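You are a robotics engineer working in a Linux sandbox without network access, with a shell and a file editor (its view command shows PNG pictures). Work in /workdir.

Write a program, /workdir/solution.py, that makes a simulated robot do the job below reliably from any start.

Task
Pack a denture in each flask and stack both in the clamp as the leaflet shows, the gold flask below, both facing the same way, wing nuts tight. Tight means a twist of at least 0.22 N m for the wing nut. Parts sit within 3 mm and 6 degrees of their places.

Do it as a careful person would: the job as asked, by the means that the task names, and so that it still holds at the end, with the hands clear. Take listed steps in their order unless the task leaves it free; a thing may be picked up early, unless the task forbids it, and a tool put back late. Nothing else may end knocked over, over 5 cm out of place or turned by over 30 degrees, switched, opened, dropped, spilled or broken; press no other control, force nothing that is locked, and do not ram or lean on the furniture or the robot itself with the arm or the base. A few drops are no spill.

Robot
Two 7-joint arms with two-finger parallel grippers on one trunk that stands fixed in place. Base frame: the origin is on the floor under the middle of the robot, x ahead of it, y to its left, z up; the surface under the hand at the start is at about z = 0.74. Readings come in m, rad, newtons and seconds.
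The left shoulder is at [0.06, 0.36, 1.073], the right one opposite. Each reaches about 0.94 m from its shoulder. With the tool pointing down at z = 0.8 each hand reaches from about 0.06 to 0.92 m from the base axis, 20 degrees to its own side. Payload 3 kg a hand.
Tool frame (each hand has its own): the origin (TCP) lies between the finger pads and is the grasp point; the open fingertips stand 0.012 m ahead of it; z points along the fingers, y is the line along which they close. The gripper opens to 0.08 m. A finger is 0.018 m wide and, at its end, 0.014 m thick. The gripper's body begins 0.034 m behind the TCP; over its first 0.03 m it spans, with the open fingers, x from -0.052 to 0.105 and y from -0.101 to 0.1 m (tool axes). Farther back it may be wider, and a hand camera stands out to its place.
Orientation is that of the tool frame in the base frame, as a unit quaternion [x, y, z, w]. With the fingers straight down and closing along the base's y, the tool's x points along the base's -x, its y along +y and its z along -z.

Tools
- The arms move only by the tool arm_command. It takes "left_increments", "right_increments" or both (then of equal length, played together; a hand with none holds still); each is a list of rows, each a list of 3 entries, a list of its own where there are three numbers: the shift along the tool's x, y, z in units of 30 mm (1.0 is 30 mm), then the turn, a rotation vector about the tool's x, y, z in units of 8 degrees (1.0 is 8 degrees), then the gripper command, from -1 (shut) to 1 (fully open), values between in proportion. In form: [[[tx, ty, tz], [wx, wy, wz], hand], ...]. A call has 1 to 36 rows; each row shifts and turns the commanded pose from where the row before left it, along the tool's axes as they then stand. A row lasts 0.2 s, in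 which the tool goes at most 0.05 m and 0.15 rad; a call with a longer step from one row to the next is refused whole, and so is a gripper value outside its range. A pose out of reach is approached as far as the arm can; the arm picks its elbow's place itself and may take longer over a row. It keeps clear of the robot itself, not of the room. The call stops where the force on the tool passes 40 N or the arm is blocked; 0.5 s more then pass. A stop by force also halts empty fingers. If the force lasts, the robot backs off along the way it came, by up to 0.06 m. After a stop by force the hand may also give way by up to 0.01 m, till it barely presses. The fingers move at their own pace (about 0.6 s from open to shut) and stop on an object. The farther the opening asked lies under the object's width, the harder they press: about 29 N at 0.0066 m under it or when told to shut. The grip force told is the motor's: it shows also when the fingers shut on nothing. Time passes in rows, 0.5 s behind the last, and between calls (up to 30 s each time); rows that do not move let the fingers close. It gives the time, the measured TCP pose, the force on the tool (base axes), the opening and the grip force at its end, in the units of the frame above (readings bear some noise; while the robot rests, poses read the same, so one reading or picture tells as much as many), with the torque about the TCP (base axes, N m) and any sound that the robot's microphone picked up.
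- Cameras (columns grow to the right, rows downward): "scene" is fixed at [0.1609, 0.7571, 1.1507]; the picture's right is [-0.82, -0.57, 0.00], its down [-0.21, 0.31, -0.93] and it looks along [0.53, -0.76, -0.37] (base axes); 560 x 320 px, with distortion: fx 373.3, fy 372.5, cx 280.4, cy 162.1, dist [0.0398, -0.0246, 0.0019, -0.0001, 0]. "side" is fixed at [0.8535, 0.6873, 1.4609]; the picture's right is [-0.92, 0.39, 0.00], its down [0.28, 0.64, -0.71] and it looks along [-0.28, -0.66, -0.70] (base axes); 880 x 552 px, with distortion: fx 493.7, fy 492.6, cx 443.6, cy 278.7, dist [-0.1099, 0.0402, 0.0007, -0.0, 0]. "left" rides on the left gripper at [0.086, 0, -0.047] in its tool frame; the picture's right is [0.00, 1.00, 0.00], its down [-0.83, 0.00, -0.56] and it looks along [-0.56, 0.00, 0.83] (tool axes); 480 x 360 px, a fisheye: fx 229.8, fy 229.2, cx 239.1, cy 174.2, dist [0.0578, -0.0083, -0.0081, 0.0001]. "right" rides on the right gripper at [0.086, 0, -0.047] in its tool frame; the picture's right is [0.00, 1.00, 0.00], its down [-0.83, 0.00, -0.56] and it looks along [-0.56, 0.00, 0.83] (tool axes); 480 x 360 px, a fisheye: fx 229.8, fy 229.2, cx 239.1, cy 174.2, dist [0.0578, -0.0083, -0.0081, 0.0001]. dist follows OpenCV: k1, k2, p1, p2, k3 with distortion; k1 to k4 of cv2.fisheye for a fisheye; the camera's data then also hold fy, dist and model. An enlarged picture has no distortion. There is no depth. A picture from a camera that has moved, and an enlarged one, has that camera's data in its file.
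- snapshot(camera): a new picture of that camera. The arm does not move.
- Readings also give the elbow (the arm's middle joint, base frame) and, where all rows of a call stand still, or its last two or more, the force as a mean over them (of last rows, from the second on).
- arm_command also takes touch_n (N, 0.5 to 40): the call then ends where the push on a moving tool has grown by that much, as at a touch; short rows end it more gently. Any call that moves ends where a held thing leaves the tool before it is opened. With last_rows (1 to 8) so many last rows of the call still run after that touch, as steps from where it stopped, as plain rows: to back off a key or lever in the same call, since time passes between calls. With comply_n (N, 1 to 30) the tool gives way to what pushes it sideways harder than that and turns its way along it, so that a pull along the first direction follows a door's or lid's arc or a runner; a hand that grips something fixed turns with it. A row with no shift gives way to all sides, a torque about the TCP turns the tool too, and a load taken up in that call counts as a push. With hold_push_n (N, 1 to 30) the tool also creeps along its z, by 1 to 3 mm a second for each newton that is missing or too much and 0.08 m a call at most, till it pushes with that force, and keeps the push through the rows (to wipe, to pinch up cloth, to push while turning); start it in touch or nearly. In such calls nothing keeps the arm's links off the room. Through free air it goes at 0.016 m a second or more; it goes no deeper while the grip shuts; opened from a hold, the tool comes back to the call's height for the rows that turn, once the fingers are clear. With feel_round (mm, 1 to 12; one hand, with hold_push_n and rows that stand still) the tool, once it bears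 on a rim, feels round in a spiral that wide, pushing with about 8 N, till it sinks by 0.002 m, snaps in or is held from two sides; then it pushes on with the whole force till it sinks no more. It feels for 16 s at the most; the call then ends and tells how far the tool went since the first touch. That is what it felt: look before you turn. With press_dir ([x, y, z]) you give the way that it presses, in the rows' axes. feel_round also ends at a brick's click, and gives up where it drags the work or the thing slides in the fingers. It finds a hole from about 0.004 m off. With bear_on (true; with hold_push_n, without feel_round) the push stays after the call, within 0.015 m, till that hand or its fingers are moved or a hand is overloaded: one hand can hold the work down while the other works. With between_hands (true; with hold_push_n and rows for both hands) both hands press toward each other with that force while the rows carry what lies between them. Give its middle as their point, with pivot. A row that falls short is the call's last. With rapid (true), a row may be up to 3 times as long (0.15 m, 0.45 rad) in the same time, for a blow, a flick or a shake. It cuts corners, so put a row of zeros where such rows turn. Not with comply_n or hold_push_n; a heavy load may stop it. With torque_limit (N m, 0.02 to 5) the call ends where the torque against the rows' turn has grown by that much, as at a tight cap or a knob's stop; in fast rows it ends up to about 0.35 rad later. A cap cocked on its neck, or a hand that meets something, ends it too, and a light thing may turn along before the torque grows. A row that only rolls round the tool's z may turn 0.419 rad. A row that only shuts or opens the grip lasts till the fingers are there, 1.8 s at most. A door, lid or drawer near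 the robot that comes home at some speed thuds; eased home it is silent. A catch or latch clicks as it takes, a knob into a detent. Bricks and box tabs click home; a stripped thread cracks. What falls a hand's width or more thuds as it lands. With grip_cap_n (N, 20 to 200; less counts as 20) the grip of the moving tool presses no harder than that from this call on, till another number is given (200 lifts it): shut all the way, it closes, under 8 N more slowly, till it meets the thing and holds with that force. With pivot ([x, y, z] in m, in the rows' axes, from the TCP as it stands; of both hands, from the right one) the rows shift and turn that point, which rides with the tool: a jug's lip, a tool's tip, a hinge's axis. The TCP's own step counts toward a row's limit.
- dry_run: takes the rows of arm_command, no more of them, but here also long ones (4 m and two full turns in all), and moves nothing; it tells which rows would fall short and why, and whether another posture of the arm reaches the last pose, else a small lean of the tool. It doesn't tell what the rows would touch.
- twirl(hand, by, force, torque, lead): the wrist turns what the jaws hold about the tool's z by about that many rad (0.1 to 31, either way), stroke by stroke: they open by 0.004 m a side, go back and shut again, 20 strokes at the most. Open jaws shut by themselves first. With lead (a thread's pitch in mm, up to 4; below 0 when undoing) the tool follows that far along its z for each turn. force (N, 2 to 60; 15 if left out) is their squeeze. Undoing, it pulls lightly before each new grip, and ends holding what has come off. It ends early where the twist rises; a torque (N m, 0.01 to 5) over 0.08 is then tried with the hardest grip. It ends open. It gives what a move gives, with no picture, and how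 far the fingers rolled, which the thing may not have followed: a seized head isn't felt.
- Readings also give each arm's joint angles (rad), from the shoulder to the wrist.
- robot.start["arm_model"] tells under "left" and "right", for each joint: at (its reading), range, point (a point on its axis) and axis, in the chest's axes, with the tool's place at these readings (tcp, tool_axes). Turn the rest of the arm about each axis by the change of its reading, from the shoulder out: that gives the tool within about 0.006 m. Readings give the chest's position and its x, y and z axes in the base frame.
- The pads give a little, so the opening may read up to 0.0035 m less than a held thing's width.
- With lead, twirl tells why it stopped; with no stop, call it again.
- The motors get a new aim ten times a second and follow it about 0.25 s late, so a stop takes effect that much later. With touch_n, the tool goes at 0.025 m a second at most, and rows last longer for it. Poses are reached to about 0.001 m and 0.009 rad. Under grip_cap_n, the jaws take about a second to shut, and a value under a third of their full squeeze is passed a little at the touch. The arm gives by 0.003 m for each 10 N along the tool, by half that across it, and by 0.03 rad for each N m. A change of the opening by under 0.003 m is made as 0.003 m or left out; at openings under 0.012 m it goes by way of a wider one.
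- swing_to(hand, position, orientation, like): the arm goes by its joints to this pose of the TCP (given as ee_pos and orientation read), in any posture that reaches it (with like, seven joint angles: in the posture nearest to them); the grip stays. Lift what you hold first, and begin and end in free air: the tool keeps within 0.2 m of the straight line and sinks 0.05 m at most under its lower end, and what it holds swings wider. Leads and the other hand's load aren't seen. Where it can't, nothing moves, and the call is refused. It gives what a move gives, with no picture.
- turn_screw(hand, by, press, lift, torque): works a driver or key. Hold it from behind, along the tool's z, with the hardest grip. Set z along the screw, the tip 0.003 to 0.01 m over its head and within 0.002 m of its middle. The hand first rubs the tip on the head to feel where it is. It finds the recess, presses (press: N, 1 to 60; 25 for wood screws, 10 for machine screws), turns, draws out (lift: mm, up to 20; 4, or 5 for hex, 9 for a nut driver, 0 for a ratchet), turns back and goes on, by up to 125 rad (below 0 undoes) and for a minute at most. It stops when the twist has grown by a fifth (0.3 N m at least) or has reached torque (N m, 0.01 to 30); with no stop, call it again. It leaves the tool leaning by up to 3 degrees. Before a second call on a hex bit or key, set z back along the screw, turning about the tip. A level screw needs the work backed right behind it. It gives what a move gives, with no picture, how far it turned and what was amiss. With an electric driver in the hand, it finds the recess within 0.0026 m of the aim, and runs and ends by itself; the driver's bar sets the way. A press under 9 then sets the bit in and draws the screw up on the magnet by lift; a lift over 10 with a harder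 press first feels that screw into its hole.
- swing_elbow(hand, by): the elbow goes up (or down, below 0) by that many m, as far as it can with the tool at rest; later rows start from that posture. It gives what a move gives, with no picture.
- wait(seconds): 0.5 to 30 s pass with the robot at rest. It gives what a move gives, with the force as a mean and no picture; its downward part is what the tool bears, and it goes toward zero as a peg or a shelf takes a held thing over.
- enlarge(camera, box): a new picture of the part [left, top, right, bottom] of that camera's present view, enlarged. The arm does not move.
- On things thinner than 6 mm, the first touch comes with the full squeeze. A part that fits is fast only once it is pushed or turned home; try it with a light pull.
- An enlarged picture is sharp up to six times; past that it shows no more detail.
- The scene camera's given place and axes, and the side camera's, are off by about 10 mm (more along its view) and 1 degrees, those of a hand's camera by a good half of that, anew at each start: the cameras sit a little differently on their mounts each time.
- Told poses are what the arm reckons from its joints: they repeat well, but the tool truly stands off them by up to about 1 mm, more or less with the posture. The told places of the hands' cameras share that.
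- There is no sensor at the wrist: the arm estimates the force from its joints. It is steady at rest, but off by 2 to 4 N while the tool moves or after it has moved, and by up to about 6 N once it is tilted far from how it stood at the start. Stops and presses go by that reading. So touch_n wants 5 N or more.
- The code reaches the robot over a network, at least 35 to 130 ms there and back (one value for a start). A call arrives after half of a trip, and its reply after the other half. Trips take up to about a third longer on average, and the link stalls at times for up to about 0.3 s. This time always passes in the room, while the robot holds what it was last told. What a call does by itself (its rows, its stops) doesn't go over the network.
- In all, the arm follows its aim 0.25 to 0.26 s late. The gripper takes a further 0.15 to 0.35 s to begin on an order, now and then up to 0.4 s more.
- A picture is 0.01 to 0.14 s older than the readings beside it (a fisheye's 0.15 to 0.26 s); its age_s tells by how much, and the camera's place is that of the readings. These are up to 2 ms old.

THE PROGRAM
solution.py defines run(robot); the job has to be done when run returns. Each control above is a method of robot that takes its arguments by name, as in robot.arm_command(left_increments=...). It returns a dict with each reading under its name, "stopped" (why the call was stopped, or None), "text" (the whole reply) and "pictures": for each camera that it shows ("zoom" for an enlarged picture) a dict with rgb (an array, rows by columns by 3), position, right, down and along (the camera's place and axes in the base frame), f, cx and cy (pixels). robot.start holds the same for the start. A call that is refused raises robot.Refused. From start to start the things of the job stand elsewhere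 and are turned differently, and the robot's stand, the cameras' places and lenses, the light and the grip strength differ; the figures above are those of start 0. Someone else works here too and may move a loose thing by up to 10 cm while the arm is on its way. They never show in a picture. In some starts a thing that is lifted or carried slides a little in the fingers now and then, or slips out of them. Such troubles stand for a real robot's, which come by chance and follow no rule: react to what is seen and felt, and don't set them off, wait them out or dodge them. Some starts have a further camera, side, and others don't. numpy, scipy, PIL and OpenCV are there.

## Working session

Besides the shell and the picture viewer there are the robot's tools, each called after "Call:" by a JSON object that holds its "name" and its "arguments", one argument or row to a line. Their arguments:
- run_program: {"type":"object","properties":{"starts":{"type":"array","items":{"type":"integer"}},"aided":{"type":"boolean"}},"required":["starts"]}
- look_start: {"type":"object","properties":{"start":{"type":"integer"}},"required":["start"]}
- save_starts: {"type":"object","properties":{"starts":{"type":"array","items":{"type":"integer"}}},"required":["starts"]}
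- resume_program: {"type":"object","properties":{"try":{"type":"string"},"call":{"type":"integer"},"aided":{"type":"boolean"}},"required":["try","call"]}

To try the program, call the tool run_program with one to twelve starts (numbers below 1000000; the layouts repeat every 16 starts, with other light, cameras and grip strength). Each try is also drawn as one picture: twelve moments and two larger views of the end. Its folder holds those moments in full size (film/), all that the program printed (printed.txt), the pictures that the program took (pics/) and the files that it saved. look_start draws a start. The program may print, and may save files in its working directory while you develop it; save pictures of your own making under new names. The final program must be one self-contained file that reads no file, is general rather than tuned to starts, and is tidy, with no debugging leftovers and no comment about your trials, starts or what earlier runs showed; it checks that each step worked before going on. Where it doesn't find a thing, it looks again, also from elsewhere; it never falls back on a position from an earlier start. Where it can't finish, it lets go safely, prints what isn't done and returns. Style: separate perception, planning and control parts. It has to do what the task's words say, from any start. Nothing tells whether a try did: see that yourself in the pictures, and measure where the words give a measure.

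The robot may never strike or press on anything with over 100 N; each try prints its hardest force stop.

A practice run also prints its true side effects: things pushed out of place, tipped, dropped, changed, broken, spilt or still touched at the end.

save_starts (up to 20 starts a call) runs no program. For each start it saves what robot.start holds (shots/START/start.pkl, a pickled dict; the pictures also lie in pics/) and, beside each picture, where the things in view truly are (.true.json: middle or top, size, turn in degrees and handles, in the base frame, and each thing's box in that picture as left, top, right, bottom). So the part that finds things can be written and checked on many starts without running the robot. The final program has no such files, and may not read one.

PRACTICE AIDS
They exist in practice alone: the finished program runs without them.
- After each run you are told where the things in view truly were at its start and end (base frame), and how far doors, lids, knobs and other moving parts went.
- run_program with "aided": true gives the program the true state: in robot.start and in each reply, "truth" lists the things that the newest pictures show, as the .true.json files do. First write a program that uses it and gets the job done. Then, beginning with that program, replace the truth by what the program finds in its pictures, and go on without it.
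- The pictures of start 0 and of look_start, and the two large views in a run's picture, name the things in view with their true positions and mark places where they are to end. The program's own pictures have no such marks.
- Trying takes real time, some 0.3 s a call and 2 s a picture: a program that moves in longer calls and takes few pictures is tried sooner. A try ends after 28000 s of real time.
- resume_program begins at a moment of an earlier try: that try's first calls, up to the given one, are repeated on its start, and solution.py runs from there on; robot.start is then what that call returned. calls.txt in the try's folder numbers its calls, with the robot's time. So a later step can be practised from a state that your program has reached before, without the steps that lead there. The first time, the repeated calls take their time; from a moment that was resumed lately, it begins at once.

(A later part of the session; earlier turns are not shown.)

```bash
cd /workdir && cat > tmp/unused.py <<'E'
import ast,re,collections
src=open('solution.py').read(); t=ast.parse(src)
names=collections.Counter(re.findall(r'[A-Za-z_]\w*',src))
for n in ast.walk(t):
    if isinstance(n,(ast.FunctionDef,ast.ClassDef)) and names[n.name]<2: print('unused def',n.name,n.lineno)
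    if isinstance(n,ast.Assign):
        for tg in n.targets:
            for x in ast.walk(tg):
                if isinstance(x,ast.Name) and names[x.id]<2: print('unused var',x.id,x.lineno)
                if isinstance(x,ast.Attribute) and names[x.attr]<2: print('unused attr',x.attr,x.lineno)
    if isinstance(n,(ast.Import,ast.ImportFrom)):
        for a in n.names:
            if names[(a.asname or a.name).split('.')[0]]<2: print('unused import',a.name)
for f in ast.walk(t):
    if isinstance(f,ast.FunctionDef):
        st={x.id for x in ast.walk(f) if isinstance(x,ast.Name) and isinstance(x.ctx,ast.Store)}
        ld={x.id for x in ast.walk(f) if isinstance(x,ast.Name) and isinstance(x.ctx,ast.Load)}
        for v in st-ld-{'_'}: print('local unused',f.name,v,f.lineno)
        for a in f.args.args+f.args.kwonlyargs:
            if a.arg not in ld and a.arg not in('self','cls'): print('arg unused',f.name,a.arg,f.lineno)
E
python tmp/unused.py; sed -n 1,620p solution.py
```

```text
unused def run 2393
"""Pack two denture flasks, stack them in the clamp and tighten the wing nuts.

Sections: geometry, shapes, perception, planning, control, and the job itself.
Poses are 4 x 4 matrices in metres; shapes are drawn in millimetres.
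"""

import itertools
from collections import Counter, deque
from contextlib import suppress
from dataclasses import dataclass, replace
from functools import cache, cached_property

import cv2
import numpy as np
from scipy.ndimage import map_coordinates
from scipy.optimize import least_squares
from scipy.spatial import cKDTree
from scipy.spatial.transform import Rotation

MM = 0.001
DEG = np.pi / 180
TABLE_Z = 0.74
SIDES = ("left", "right")


# =============================================================================
# Geometry
# =============================================================================

def shift(x=0.0, y=0.0, z=0.0):
    pose = np.eye(4)
    pose[:3, 3] = x, y, z
    return pose


def turn(x=0.0, y=0.0, z=0.0):
    """The pose that turns by the rotation vector (x, y, z)."""
    pose = np.eye(4)
    pose[:3, :3] = cv2.Rodrigues(np.array([x, y, z], float))[0]
    return pose


def pose_of(rotation, position):
    pose = shift(*position)
    pose[:3, :3] = rotation
    return pose


def inverse(pose):
    return pose_of(pose[:3, :3].T, -pose[:3, :3].T @ pose[:3, 3])


def apply(pose, points):
    return np.asarray(points) @ pose[:3, :3].T + pose[:3, 3]


def unit(vectors):
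    return vectors / (np.linalg.norm(vectors, axis=-1, keepdims=True) + 1e-15)


def wrap(angle, period=2 * np.pi):
    return (angle + period / 2) % period - period / 2


def yaw_of(pose):
    return np.arctan2(pose[1, 0] - pose[0, 1], pose[0, 0] + pose[1, 1])


def tilt_of(pose):
    return np.arccos(np.clip(pose[2, 2], -1, 1))


def turn_between(first, second):
    """The rotation vector, in outer axes, that takes one pose to another."""
    return Rotation.from_matrix(second[:3, :3] @ first[:3, :3].T).as_rotvec()


def distance(first, second):
    return np.linalg.norm(first[:3, 3] - second[:3, 3])


def nudged(pose, move=(0, 0, 0), spin=(0, 0, 0)):
    """A pose moved, and turned about its own origin, both in outer axes."""
    return pose_of(turn(*spin)[:3, :3] @ pose[:3, :3], pose[:3, 3] + move)


def raised(pose, height):
    return nudged(pose, (0, 0, height))


def at_least(pose, z):
    return raised(pose, max(z - pose[2, 3], 0))


def levelled(pose, z):
    return shift(*pose[:2, 3], z) @ turn(z=yaw_of(pose))


# =============================================================================
# Shapes
# =============================================================================

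def mirrored(half):
    """An anticlockwise outline from its half with positive x, listed by growing y."""
    half = np.array(half, float)
    return np.vstack([half, half[::-1] * [-1, 1]])


def clipped_box(length, width, corner):
    x, y = length / 2, width / 2
    return mirrored([(x - corner, -y), (x, corner - y), (x, y - corner), (x - corner, y)])


def circle(radius, x=0.0, y=0.0, count=24):
    angles = np.arange(count) * 2 * np.pi / count
    radius *= 1 + (np.pi / count) ** 2 / 3
    return np.stack([x + radius * np.cos(angles), y + radius * np.sin(angles)], 1)


def inset(outline, amount):
    """An outline with each side moved inward by the amount."""
    after = unit(np.roll(outline, -1, 0) - outline) @ [[0, 1], [-1, 0]]
    before = np.roll(after, 1, 0)
    return outline + amount * (after + before) / (1 + (after * before).sum(1, keepdims=True))


def skin(rings, caps=(True, True)):
    """The faces that join rings of corners, each ring to the next."""
    faces = [np.array([low[i - 1], low[i], high[i], high[i - 1]])
             for low, high in zip(rings, rings[1:]) for i in range(len(low))]
    return faces + [rings[0][::-1]] * caps[0] + [rings[-1]] * caps[1]


def loft(outline, profile, caps=(True, True)):
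    """The faces swept by an outline along a profile of (inset, height) pairs."""
    return skin([np.c_[inset(outline, amount), np.full(len(outline), z)] for amount, z in profile], caps)


class Mesh:
    """A faceted body: triangles that hide things, and edges that show in pictures. Screens only hide."""

    def __init__(self, faces, screens=()):
        faces = [np.asarray(face) * MM for face in faces]
        self.triangles = np.array([face[[0, i, i + 1]] for face in faces for i in range(1, len(face) - 1)]
                                  + list(screens))
        edges = {}
        for face in faces:
            following = np.roll(face, -1, 0)
            normal = unit(np.cross(face, following).sum(0))
            for ends in zip(face, following):
                key = frozenset(tuple(np.round(end, 7)) for end in ends)
                edges.setdefault(key, [ends]).append(normal)
        self.ends = np.array([edge[0] for edge in edges.values()])
        self.normals = np.array([(edge[1], edge[-1]) for edge in edges.values()])
        self.bend = np.array([np.arccos(np.clip(edge[1] @ edge[2], -1, 1)) if len(edge) > 2 else np.pi / 2
                              for edge in edges.values()])
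        corners = self.ends.reshape(-1, 3)
        self.corners = np.unique(np.round(corners, 5), axis=0)
        self.middle = (corners.min(0) + corners.max(0)) / 2
        self.radius = np.linalg.norm(corners - self.middle, axis=1).max()

    @cached_property
    def surface(self):
        """Points that cover the body, about 3 mm apart."""
        points = []
        for triangle in self.triangles:
            count = int(np.ptp(triangle, axis=0).max() / (2.5 * MM)) + 1
            shares = np.array([(i, j, count - i - j) for i in range(count + 1) for j in range(count + 1 - i)])
            points.append(shares @ triangle / count)
        points = np.vstack([self.corners] + points)
        return points[np.unique(np.round(points / (3 * MM)), axis=0, return_index=True)[1]]

    def edge_points(self, eye, spacing):
        """Points on the edges that face the eye: place, direction, and whether on a contour."""
        facing = np.einsum("ekj,ej->ek", self.normals, eye - self.ends.mean(1)) > 0
        contour = facing[:, 0] != facing[:, 1]
        shown = contour | (facing.any(1) & (self.bend > 25 * DEG))
        starts, spans = self.ends[shown, 0], self.ends[shown, 1] - self.ends[shown, 0]
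        lengths = np.linalg.norm(spans, axis=1)
        reach = np.cumsum(lengths)
        along = np.arange(spacing / 2, reach[-1], spacing)
        edge = np.searchsorted(reach, along)
        share = 1 - (reach[edge] - along) / lengths[edge]
        return starts[edge] + spans[edge] * share[:, None], unit(spans)[edge], contour[shown][edge]


def finger_faces(gap):
    """Both fingers in the tool frame."""
    def section(half_width, inner, outer, z):
        return np.array([(half_width, inner, z), (half_width, outer, z), (-half_width, outer, z),
                         (-half_width, inner, z)]) + (0, gap / MM / 2, 0)
    pad = [section(8.94, 0.5, 9.42, -6.3), section(8.94, 0.5, 9.42, 9.3)]
    plate = [section(8.94, 9.44, 14.35, -6.3), section(8.94, 9.44, 14.25, 9.3)]
    shank = [section(10.3, 17.6, 25.35, -37), section(10.3, 17.6, 25.35, -23), section(8.94, 8.1, 15.6, -6.31)]
    root = [section(10.3, 11.6, 17.58, -37), section(10.3, 11.6, 17.58, -24.4), section(10.3, 13.1, 15.7, -23)]
    faces = skin(pad) + skin(plate) + skin(shank) + skin(root)
    return faces + [face * (-1, -1, 1) for face in faces]


FLASK_OUTLINE = mirrored([(11, -42), (29, -35), (41, -21), (46, -4), (46, 32), (36, 42)])
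RIDGE_OUTLINE = mirrored([(8, -22), (19, -13), (25, 0), (26, 19), (21, 24)])
GUM_OUTLINE = inset(RIDGE_OUTLINE, -2.8)
SLOT_OUTLINE = mirrored([(7, -8), (13.7, -8), (17, -4.7), (17, 0), (17, 4.7), (13.7, 8)])
PEGS = [(side * x, y) for x, y in ((42, -20), (66, 20), (22, 20)) for side in (-1, 1)]
POST_X = 62.0
POST_HEIGHT = 205.5


def boss_faces(foot, top):
    return loft(clipped_box(32.8, 14.8, 3), [(0, foot), (0, top - 1.4), (1.4, top)], (False, True))


def ring_faces(profile):
    """A closed profile of (radius, height) pairs, turned about the z axis."""
    return skin([np.c_[circle(radius), np.full(24, z)] for radius, z in profile + profile[:1]], (False, False))


def clamp_faces():
    faces = loft(clipped_box(164, 103.6, 14), [(0, 0), (0, 13), (1, 14)]) + boss_faces(14, 21.6)
    for x in (-POST_X, POST_X):
        profile = [(-4, 14), (-4, 18.4), (0, 18.4), (0, POST_HEIGHT - 1), (1, POST_HEIGHT)]
        faces += loft(circle(3.95, x, 0, 16), profile, (False, True))
    return faces


def board_faces():
    faces = loft(clipped_box(164, 76, 4), [(0, 0), (0, 9.8)])
    for x, y in PEGS:
        faces += loft(circle(3.1, x, y, 16), [(0, 9.8), (0, 17.3)], (False, True))
    return faces


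def bottom_faces():
    wall = [(0, 0), (0, 26.4), (0.6, 27), (3, 27), (3, 32.2), (4, 33.2), (5.3, 33.2), (6.2, 32.3), (8.2, 13)]
    sole = skin([np.c_[outline, np.zeros(12)] for outline in (SLOT_OUTLINE, FLASK_OUTLINE)], (False, False))
    return (sole + loft(FLASK_OUTLINE, wall, (False, False))
            + loft(circle(20.4), [(-1, 13), (0, 12), (0, 8.7)], (False, False))
            + loft(SLOT_OUTLINE, [(0, 8.7), (0, 0)], (False, False)))


def top_faces():
    wall = [(6.6, 6.3), (2.2, 6.3), (2.2, 0), (0, 0), (0, 35.5), (0.5, 36), (5.6, 36), (6.6, 35), (6.6, 28)]
    return loft(FLASK_OUTLINE, wall, (False, True)) + hollow_faces(inset(GUM_OUTLINE, -2.1), 6)


def hollow_faces(outline, z=-0.05):
    """The mouth of a hollow in an underside."""
    return [np.c_[outline, np.full(len(outline), z)][::-1]]


def bar_faces():
    faces = loft(clipped_box(159.7, 39.7, 9), [(0, 0), (0, 11.6)]) + hollow_faces(SLOT_OUTLINE)
    for x in (-POST_X, POST_X):
        faces += loft(circle(4.8, x), [(0, 11.61), (0, 0)], (False, False))
    return faces


def nut_faces():
    x, z = np.array([(8.3, 2.6), (14.9, 5.3), (18.1, 16.7), (16.8, 19), (11.4, 19.9), (7.1, 12)]).T
    wing = skin([np.c_[x, np.full(6, y), z] for y in (1.85, -1.85)])
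    return ring_faces([(4.3, 0), (9, 0), (7.4, 12), (4.3, 12)]) + wing + [face * (-1, -1, 1) for face in wing]


@dataclass(eq=False)
class Kind:
    """A sort of part. Its frame stands on its foot, with y toward a flask's flat side."""
    name: str
    faces: list
    level: float            # height of the face that shows best from above, mm
    period: float           # turn after which it looks the same; 0 if round
    swatch: tuple           # radius and height at which its colour shows, mm
    colours: tuple          # one entry for each piece of this kind
    screens: tuple = ()     # triangles round parts whose edges aren't drawn

    @cached_property
    def mesh(self):
        return Mesh(self.faces, self.screens)

    @property
    def height(self):
        return self.mesh.corners[:, 2].max()

    @property
    def small(self):
        return self in (SPRING, WASHER, NUT)

    @property
    def two_coloured(self):
        return len(set(self.colours)) > 1

    def foot(self, pose):
        """The height of a part's lowest point."""
        return apply(pose, self.mesh.corners)[:, 2].min()

    def yaws(self, step):
        return np.arange(0, self.period - 1e-6, step) if self.period else [0.0]


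CLAMP = Kind("clamp", clamp_faces(), 13.5, np.pi, (35, 14), ("any",))
BOARD = Kind("peg board", board_faces(), 9.8, 2 * np.pi, (15, 10), ("any",))
BOTTOM = Kind("flask bottom", bottom_faces(), 33, 2 * np.pi, (27, 13), ("gold", "silver"))
TOP = Kind("flask top", top_faces(), 36, 2 * np.pi, (41, 36), ("gold", "silver"))
LID = Kind("flask lid", loft(FLASK_OUTLINE, [(8, 0), (7, 1), (7, 6.8), (0, 6.8), (0, 10.6), (1, 11.6)])
           + boss_faces(11.6, 19.3), 11, 2 * np.pi, (30, 11.6), ("gold", "silver"))
DISC = Kind("knock-out disc", loft(circle(20, count=32), [(0.45, 0.55), (0, 4)])
            + loft(circle(6), [(0, 4), (0, 12.3), (1, 13.3)], (False, True)), 4, 0, (15, 4), ("gold", "gold"))
MOULD = Kind("plaster mould", loft(FLASK_OUTLINE, [(9.4, 0), (8.4, 1), (7, 19)]) + hollow_faces(circle(7))
             + loft(RIDGE_OUTLINE, [(0, 19), (0.7, 25.9), (1.1, 26.3)], (False, True)),
             19, 2 * np.pi, (12, 26), ("gold", "gold"))
DENTURE = Kind("denture", loft(GUM_OUTLINE, [(0, 0), (0.8, 9)]) + hollow_faces(inset(RIDGE_OUTLINE, -0.4)),
               9, 2 * np.pi, (8, 10), ("red", "red"), Mesh(loft(GUM_OUTLINE, [(4, 9.1), (6, 16)])).triangles)
BAR = Kind("pressure bar", bar_faces(), 11.6, np.pi, (12, 12), ("any",))
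SPRING = Kind("spring", ring_faces([(5.2, 0), (8.95, 0), (8.95, 22), (5.2, 22)]), 22, 0, (7, 15), ("red", "red"))
WASHER = Kind("washer", ring_faces([(5.1, 0), (11.3, 0), (11.95, 0.65), (11.95, 6.35), (11.3, 7), (5.1, 7)]),
              7, 0, (8.5, 7), ("silver", "silver"))
NUT = Kind("wing nut", nut_faces(), 12, np.pi, (6, 9), ("gold", "gold"))
POST = Kind("post", loft(circle(3.95), [(0, -45), (0, -1), (1, 0)], (False, True)), 0, 0, (2, 0), ("silver", "silver"))
KINDS = (BOARD, BOTTOM, TOP, LID, MOULD, DENTURE, BAR, DISC, SPRING, NUT, WASHER)


# =============================================================================
# Perception
# =============================================================================

EDGE_BINS = 12


def direction_bins(normals):
    return np.round(np.arctan2(normals[..., 1], normals[..., 0]) / np.pi * EDGE_BINS).astype(int) % EDGE_BINS


def nearness_maps(places, normals, size, reach):
    """For each edge direction, a map that falls from 1 on such an edge to 0 at the reach."""
    columns, rows = np.round(places).astype(int).T
    inside = (columns >= 0) & (columns < size[1]) & (rows >= 0) & (rows < size[0])
    angles = np.arctan2(normals[:, 1], normals[:, 0])
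    maps = np.empty((EDGE_BINS, *size), np.float32)
    for index in range(EDGE_BINS):
        alike = inside & (abs(wrap(angles - index * np.pi / EDGE_BINS, np.pi)) < np.pi / EDGE_BINS)
        blank = np.ones(size, np.uint8)
        blank[rows[alike], columns[alike]] = 0
        maps[index] = 1 - np.minimum(cv2.distanceTransform(blank, cv2.DIST_L2, 3) / reach, 1) ** 2
    return maps


def edge_keys(places, normals, scale):
    """Edge points as vectors whose distance weighs both place and direction."""
    x, y = normals.T
    return np.c_[places, scale * (x * x - y * y), scale * 2 * x * y]


def hidden(points, triangles):
    """Which points, seen from the origin, lie behind one of the triangles."""
    a, b, c = triangles.transpose(1, 0, 2)
    sides = np.stack([np.cross(b, c), np.cross(c, a), np.cross(a, b)])
    volumes = (sides[0] * a).sum(1)
    solid = abs(volumes) > 1e-12
    shares = (sides[:, solid] / volumes[solid, None]).astype(np.float32) @ points.T.astype(np.float32)
    behind = shares.sum(0) > 1 + 0.3 * MM / np.linalg.norm(points, axis=1)
    return ((shares.min(0) > 0) & behind).any(0)


class Picture:
    """A pinhole picture, its camera's pose, and the triangles known to block its view."""

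    def __init__(self, rgb, focal, centre, pose, blockers=None):
        self.rgb, self.focal, self.centre, self.pose = rgb, focal, np.array(centre), pose
        self.blockers = np.zeros((0, 3, 3)) if blockers is None else blockers
        self.size = rgb.shape[:2]

    @property
    def eye(self):
        return self.pose[:3, 3]

    def variant(self, blockers=(), frame=np.eye(4)):
        """The same picture with more blockers, told in another frame."""
        other = Picture(self.rgb, self.focal, self.centre, inverse(frame) @ self.pose,
                        apply(inverse(frame), np.concatenate([self.blockers, *blockers])))
        other.edges = self.edges
        return other

    def project(self, points):
        local = apply(inverse(self.pose), points)
        return self.focal * local[..., :2] / np.maximum(local[..., 2:], 1e-3) + self.centre

    def project_edges(self, points, directions):
        pixels = self.project(points)
        return pixels, unit(self.project(points + 0.1 * MM * directions) - pixels) @ [[0, 1], [-1, 0]]

    def rays(self, pixels):
        return np.c_[(pixels - self.centre) / self.focal, np.ones(len(pixels))] @ self.pose[:3, :3].T

    def on_level(self, pixels, z):
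        rays = self.rays(pixels)
        return self.eye + rays * ((z - self.eye[2]) / np.minimum(rays[:, 2:], -1e-3))

    def contains(self, pixels, border=3):
        return ((pixels > border) & (pixels < np.array(self.size[::-1]) - 1 - border)).all(-1)

    def scale_at(self, point):
        """Pixels per metre at a point."""
        return self.focal / max(apply(inverse(self.pose), point)[2], 0.01)

    @cached_property
    def edges(self):
        """Sub-pixel edge points: places, normals and weights."""
        image = cv2.GaussianBlur(np.sqrt(self.rgb.astype(np.float32) + 80), (0, 0), 0.9)
        grey = image.mean(2, keepdims=True)
        image = np.dstack([grey, cv2.GaussianBlur(image - grey, (0, 0), 0.8) * 0.7])
        gx, gy = cv2.Scharr(image, -1, 1, 0) / 32, cv2.Scharr(image, -1, 0, 1) / 32
        xx, yy, xy = (gx * gx).sum(2), (gy * gy).sum(2), (gx * gy).sum(2)
        strength = np.sqrt(np.hypot(xx - yy, 2 * xy))
        floor = max(3.0 * np.quantile(strength, 0.4), 0.025)
        strongest = cv2.dilate(strength, np.ones((9, 9), np.uint8))
        rows, columns = np.nonzero(strength > np.maximum(floor, 0.18 * strongest))
        slant, level = (cv2.GaussianBlur(part, (0, 0), 0.8)[rows, columns] for part in (2 * xy, xx - yy))
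        angles = np.arctan2(slant, level) / 2
        normals = np.stack([np.cos(angles), np.sin(angles)], 1).astype(float)
        places = np.stack([columns, rows], 1).astype(float)
        here = strength[rows, columns]
        before, after = (map_coordinates(strength, (places + step * normals).T[::-1], order=1) for step in (-1, 1))
        ridge = (here > before) & (here >= after) & (2 * here - before - after > 0.1 * here) & self.contains(places)
        offset = (after - before)[ridge] / (2 * (2 * here - before - after)[ridge])
        weights = np.clip(here[ridge] / floor - 0.7, 0, 2) / 2 * np.sqrt(here / strongest[rows, columns])[ridge]
        return places[ridge] + offset[:, None] * normals[ridge], normals[ridge], weights

    @cached_property
    def edge_tree(self):
        return cKDTree(edge_keys(*self.edges[:2], 2.5))

    @cached_property
    def edge_maps(self):
        """Nearness to edges, at half size."""
        return nearness_maps(self.edges[0] / 2, self.edges[1], (self.size[0] // 2, self.size[1] // 2), 2.5)

    def visible(self, points, triangles):
        """Which points lie in the picture and behind neither the triangles nor the blockers."""
        to_camera = inverse(self.pose)
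        shown = self.contains(self.project(points))
        if shown.any():
            triangles = np.concatenate([triangles, self.blockers])
            pixels, corners = self.project(points[shown]), self.project(triangles)
            near = ((corners.max(1) >= pixels.min(0)) & (corners.min(1) <= pixels.max(0))).all(1)
            shown[shown] = ~hidden(apply(to_camera, points[shown]), apply(to_camera, triangles[near]))
        return shown

    def visible_edges(self, mesh, pose, spacing=3.0):
        """The edge points of a mesh, in its own frame, that this picture can show."""
        step = min(spacing / self.scale_at(apply(pose, mesh.middle)), mesh.radius / 8)
        points, directions, contour = mesh.edge_points(apply(inverse(pose), self.eye), step)
        shown = self.visible(apply(pose, points), apply(pose, mesh.triangles))
        return points[shown], directions[shown], contour[shown]


@dataclass
class Fit:
    """A pose and the share of the mesh's visible edges that the pictures confirm there."""
    pose: np.ndarray
    score: float


def edge_equations(picture, outline, pose, reach):
    """Linearised distances from picture edges to the nearest model edges: matrix, gaps, weights."""
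    points, directions = apply(pose, outline[0]), outline[1] @ pose[:3, :3].T
    if len(points) < 5:
        return np.zeros((0, 6)), np.zeros(0), np.zeros(0)
    pixels, normals = picture.project_edges(points, directions)
    places, seen_normals, weights = picture.edges
    near = ((places > pixels.min(0) - reach) & (places < pixels.max(0) + reach)).all(1)
    tree = cKDTree(edge_keys(pixels, normals, reach + 2))
    apart, nearest = tree.query(edge_keys(places[near], seen_normals[near], reach + 2),
                                distance_upper_bound=np.hypot(reach, 2.0))
    found = np.isfinite(apart)
    nearest = nearest[found]
    points, pixels, normals = points[nearest], pixels[nearest], normals[nearest]
    gaps = ((places[near][found] - pixels) * normals).sum(1)
    depths = (points - picture.eye) @ picture.pose[:3, 2]
    slopes = np.c_[normals * picture.focal, -(normals * (pixels - picture.centre)).sum(1)] / depths[:, None]
    slopes = slopes @ picture.pose[:3, :3].T
    matrix = np.c_[slopes, np.cross(points - pose[:3, 3], slopes)]
    return matrix, gaps, weights[near][found] * np.maximum(1 - (gaps / reach) ** 2, 0) ** 2


def edge_score(pictures, outlines, pose):
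    confirmed, total = 0.0, 5.0
    for picture, (points, directions, contour) in zip(pictures, outlines):
        if len(points):
            pixels, normals = picture.project_edges(apply(pose, points), directions @ pose[:3, :3].T)
            apart = picture.edge_tree.query(edge_keys(pixels, normals, 2.5), distance_upper_bound=3.0)[0]
            weights = np.where(contour, 1.0, 0.4)
            confirmed += weights @ np.clip((2.6 - apart) / 1.2, 0, 1)
            total += weights.sum()
    return confirmed / total


def refine(views, pose, doubt, prior=None, reaches=(6, 4, 3, 2), pivot=(0, 0, 0)):
    """Settle a body on the edges in (picture, mesh) views.

    Doubt is the prior's spread: three shifts of the body's pivot, and three turns.
    """
    prior = pose if prior is None else prior
    pictures, radius = [picture for picture, _ in views], views[0][1].radius
    stiffness = np.diag(1 / np.asarray(doubt, float) ** 2)
    outlines, outlined_at = None, None
    for reach in reaches:
        if outlines is None or np.linalg.norm(turn_between(outlined_at, pose)) > 2 * DEG \
                or distance(outlined_at, pose) > 1 * MM:
            outlines, outlined_at = [picture.visible_edges(mesh, pose) for picture, mesh in views], pose
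        for _ in range(5):
            lever = np.eye(6)
            lever[:3, 3:] = np.cross(pose[:3, :3] @ pivot, np.eye(3))
            normal = lever.T @ stiffness @ lever
            pull = lever.T @ stiffness @ np.r_[apply(prior, pivot) - apply(pose, pivot), turn_between(pose, prior)]
            for picture, outline in zip(pictures, outlines):
                matrix, gaps, weights = edge_equations(picture, outline, pose, reach)
                normal += 0.1 * (matrix.T * weights) @ matrix
                pull += 0.1 * (matrix.T * weights) @ gaps
            step = np.linalg.solve(normal, pull)
            pose = nudged(pose, step[:3], step[3:])
            if np.linalg.norm(step[:3]) + radius * np.linalg.norm(step[3:]) < 0.02 * MM:
                break
    return Fit(pose, edge_score(pictures, outlines, pose))


def edge_votes(picture, mesh, pose, moves):
    """How much of a mesh's outline falls on edges after each of the moves, and how much outline there is."""
    points, directions, contour = picture.visible_edges(mesh, pose, spacing=8.0)
    if len(points) < 8:
        return np.zeros(len(moves)), 0.0
    pixels, normals = picture.project_edges(apply(pose, points), directions @ pose[:3, :3].T)
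    middle = apply(pose, points.mean(0))
    offsets = np.round((picture.project(middle + moves) - picture.project(middle)) / 2).astype(int)
    reach = min(abs(offsets).max(), 160)
    height, width = picture.edge_maps.shape[1:]
    votes = np.zeros((2 * reach + 1, 2 * reach + 1), np.float32)
    weights = np.where(contour, 1.0, 0.4).astype(np.float32)
    for (left, top), index, weight in zip(np.round(pixels / 2).astype(int) - reach, direction_bins(normals), weights):
        patch = picture.edge_maps[index, max(top, 0):top + len(votes), max(left, 0):left + len(votes)]
        votes[max(-top, 0):height - top, max(-left, 0):width - left] += weight * patch
    columns, rows = np.clip(offsets + reach, 0, 2 * reach).T
    return votes[rows, columns], weights.sum()


def grid_moves(span, step, axes=np.eye(3)):
    """Moves that fill a box of the given half sides along the axes (rows)."""
    counts = np.round(np.array(span) / step).astype(int)
    return np.mgrid[tuple(slice(-n, n + 1) for n in counts)].reshape(len(counts), -1).T * step @ axes


def slide(views, pose, moves):
    """The move after which a body matches the (picture, mesh) views best."""
    votes, totals = zip(*(edge_votes(picture, mesh, pose, moves) for picture, mesh in views))
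    shares = sum(votes) / (sum(totals) + 3) - 2 * np.linalg.norm(moves, axis=1)
    return Fit(nudged(pose, moves[shares.argmax()]), shares.max())


def locate(mesh, pictures, guesses, span, doubt, tries=3, pivot=None):
    """The best fit of a mesh within the span (half sides of a box) of any of the guessed poses.

    With a pivot, the doubt is reckoned from the guess rather than from where the search ends.
    """
    views = [(picture, mesh) for picture in pictures]
    scale = max(picture.scale_at(guesses[0][:3, 3]) for picture in pictures)
    moves = grid_moves(span, max(2.5 / scale, max(span) / 50))
    rough = sorted(((slide(views, guess, moves), guess) for guess in guesses), key=lambda pair: -pair[0].score)
    reaches = (12, 8, 6, 4, 3, 2)[0 if scale * mesh.radius > 150 else 2 if scale * mesh.radius > 40 else 4:]
    fits = [refine(views, fit.pose, doubt, None, reaches) if pivot is None
            else refine(views, fit.pose, doubt, guess, reaches, pivot) for fit, guess in rough[:tries]]
    return max(fits, key=lambda fit: fit.score)


def polish(mesh, pictures, pose):
    """Fit each picture by itself, keeping the attitude: the cameras' places are known to a millimetre only."""
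    fits = [refine([(picture, mesh)], pose, [0.5 * MM] * 3 + [0.02 * DEG] * 3, None, (8, 5, 3, 2)) for picture in pictures]
    weights = [len(picture.visible_edges(mesh, pose)[0]) + 0.1 for picture in pictures]
    return Fit(pose_of(pose[:3, :3], np.average([fit.pose[:3, 3] for fit in fits], 0, weights)),
               np.average([fit.score for fit in fits], 0, weights))


def plainest(fits, margin=0.05):
    """The best of fits that assume more and more; each has to beat those before it by the margin."""
    return max(enumerate(fits), key=lambda entry: entry[1].score - margin * entry[0])[1]


NOMINAL_MOUNT = shift(0.0858, 0, -0.0474) @ turn(-26.81 * DEG, -26.81 * DEG, 87.08 * DEG)
FINGER_FRAME = shift(-0.45 * MM, 0.1 * MM) @ turn(y=-0.11 * DEG)
PALM = Mesh(loft(clipped_box(40, 200, 1), [(0, -70), (0, -34)]))


def calibrate_mount(shots):
    """Where a hand's camera sits on the tool, from (picture, finger gap) pairs posed on the nominal mount."""
    views = []
    for picture, gap in shots:
        soft_pads = [face + (0, side * (gap / MM / 2 + 0.6), 0) for side in (-1, 1)
                     for face in loft(clipped_box(19, 3.2, 0.1), [(0, -7), (0, 11)])]
        views.append((picture, Mesh(finger_faces(gap), np.concatenate([Mesh(soft_pads).triangles, PALM.triangles]))))
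    along = unit(NOMINAL_MOUNT[:3, 3])
    across = np.cross(along, (0, 1, 0))
    moves = grid_moves((6 * MM, 18 * MM), 0.25 * MM, np.array([across, (0, 1, 0)]))
    guesses = [shift(*(along * depth + across * aside) * MM) for depth in np.arange(-27, 28, 1.5) for aside in range(-16, 17, 8)]
    doubt = [6 * MM] * 3 + [0.7 * DEG] * 3
    best = Fit(np.eye(4), 0.0)
    for chosen in [views[:2], views[2:]] + [[view] for view in views]:
        rough = sorted((slide(chosen, guess, moves) for guess in guesses), key=lambda fit: -fit.score)
        best = max([best] + [refine(views, fit.pose, doubt, np.eye(4), (20, 12, 8, 5, 3, 2)) for fit in rough[:4]],
                   key=lambda fit: fit.score)
        if best.score > 0.75:
            break
    return Fit(FINGER_FRAME @ inverse(best.pose) @ NOMINAL_MOUNT, best.score)


BENCH = np.array([(0.26, -0.52), (0.98, 0.52)])      # the part of the table that is searched
CHART_CELL = 1.5 * MM
FLAT_DOUBT = [5 * MM, 5 * MM, 0.5 * MM, 0.05 * DEG, 0.05 * DEG, 5 * DEG]
FREE_DOUBT = [4 * MM] * 3 + [15 * DEG] * 3


@dataclass(eq=False)
class Thing:
    kind: Kind
```

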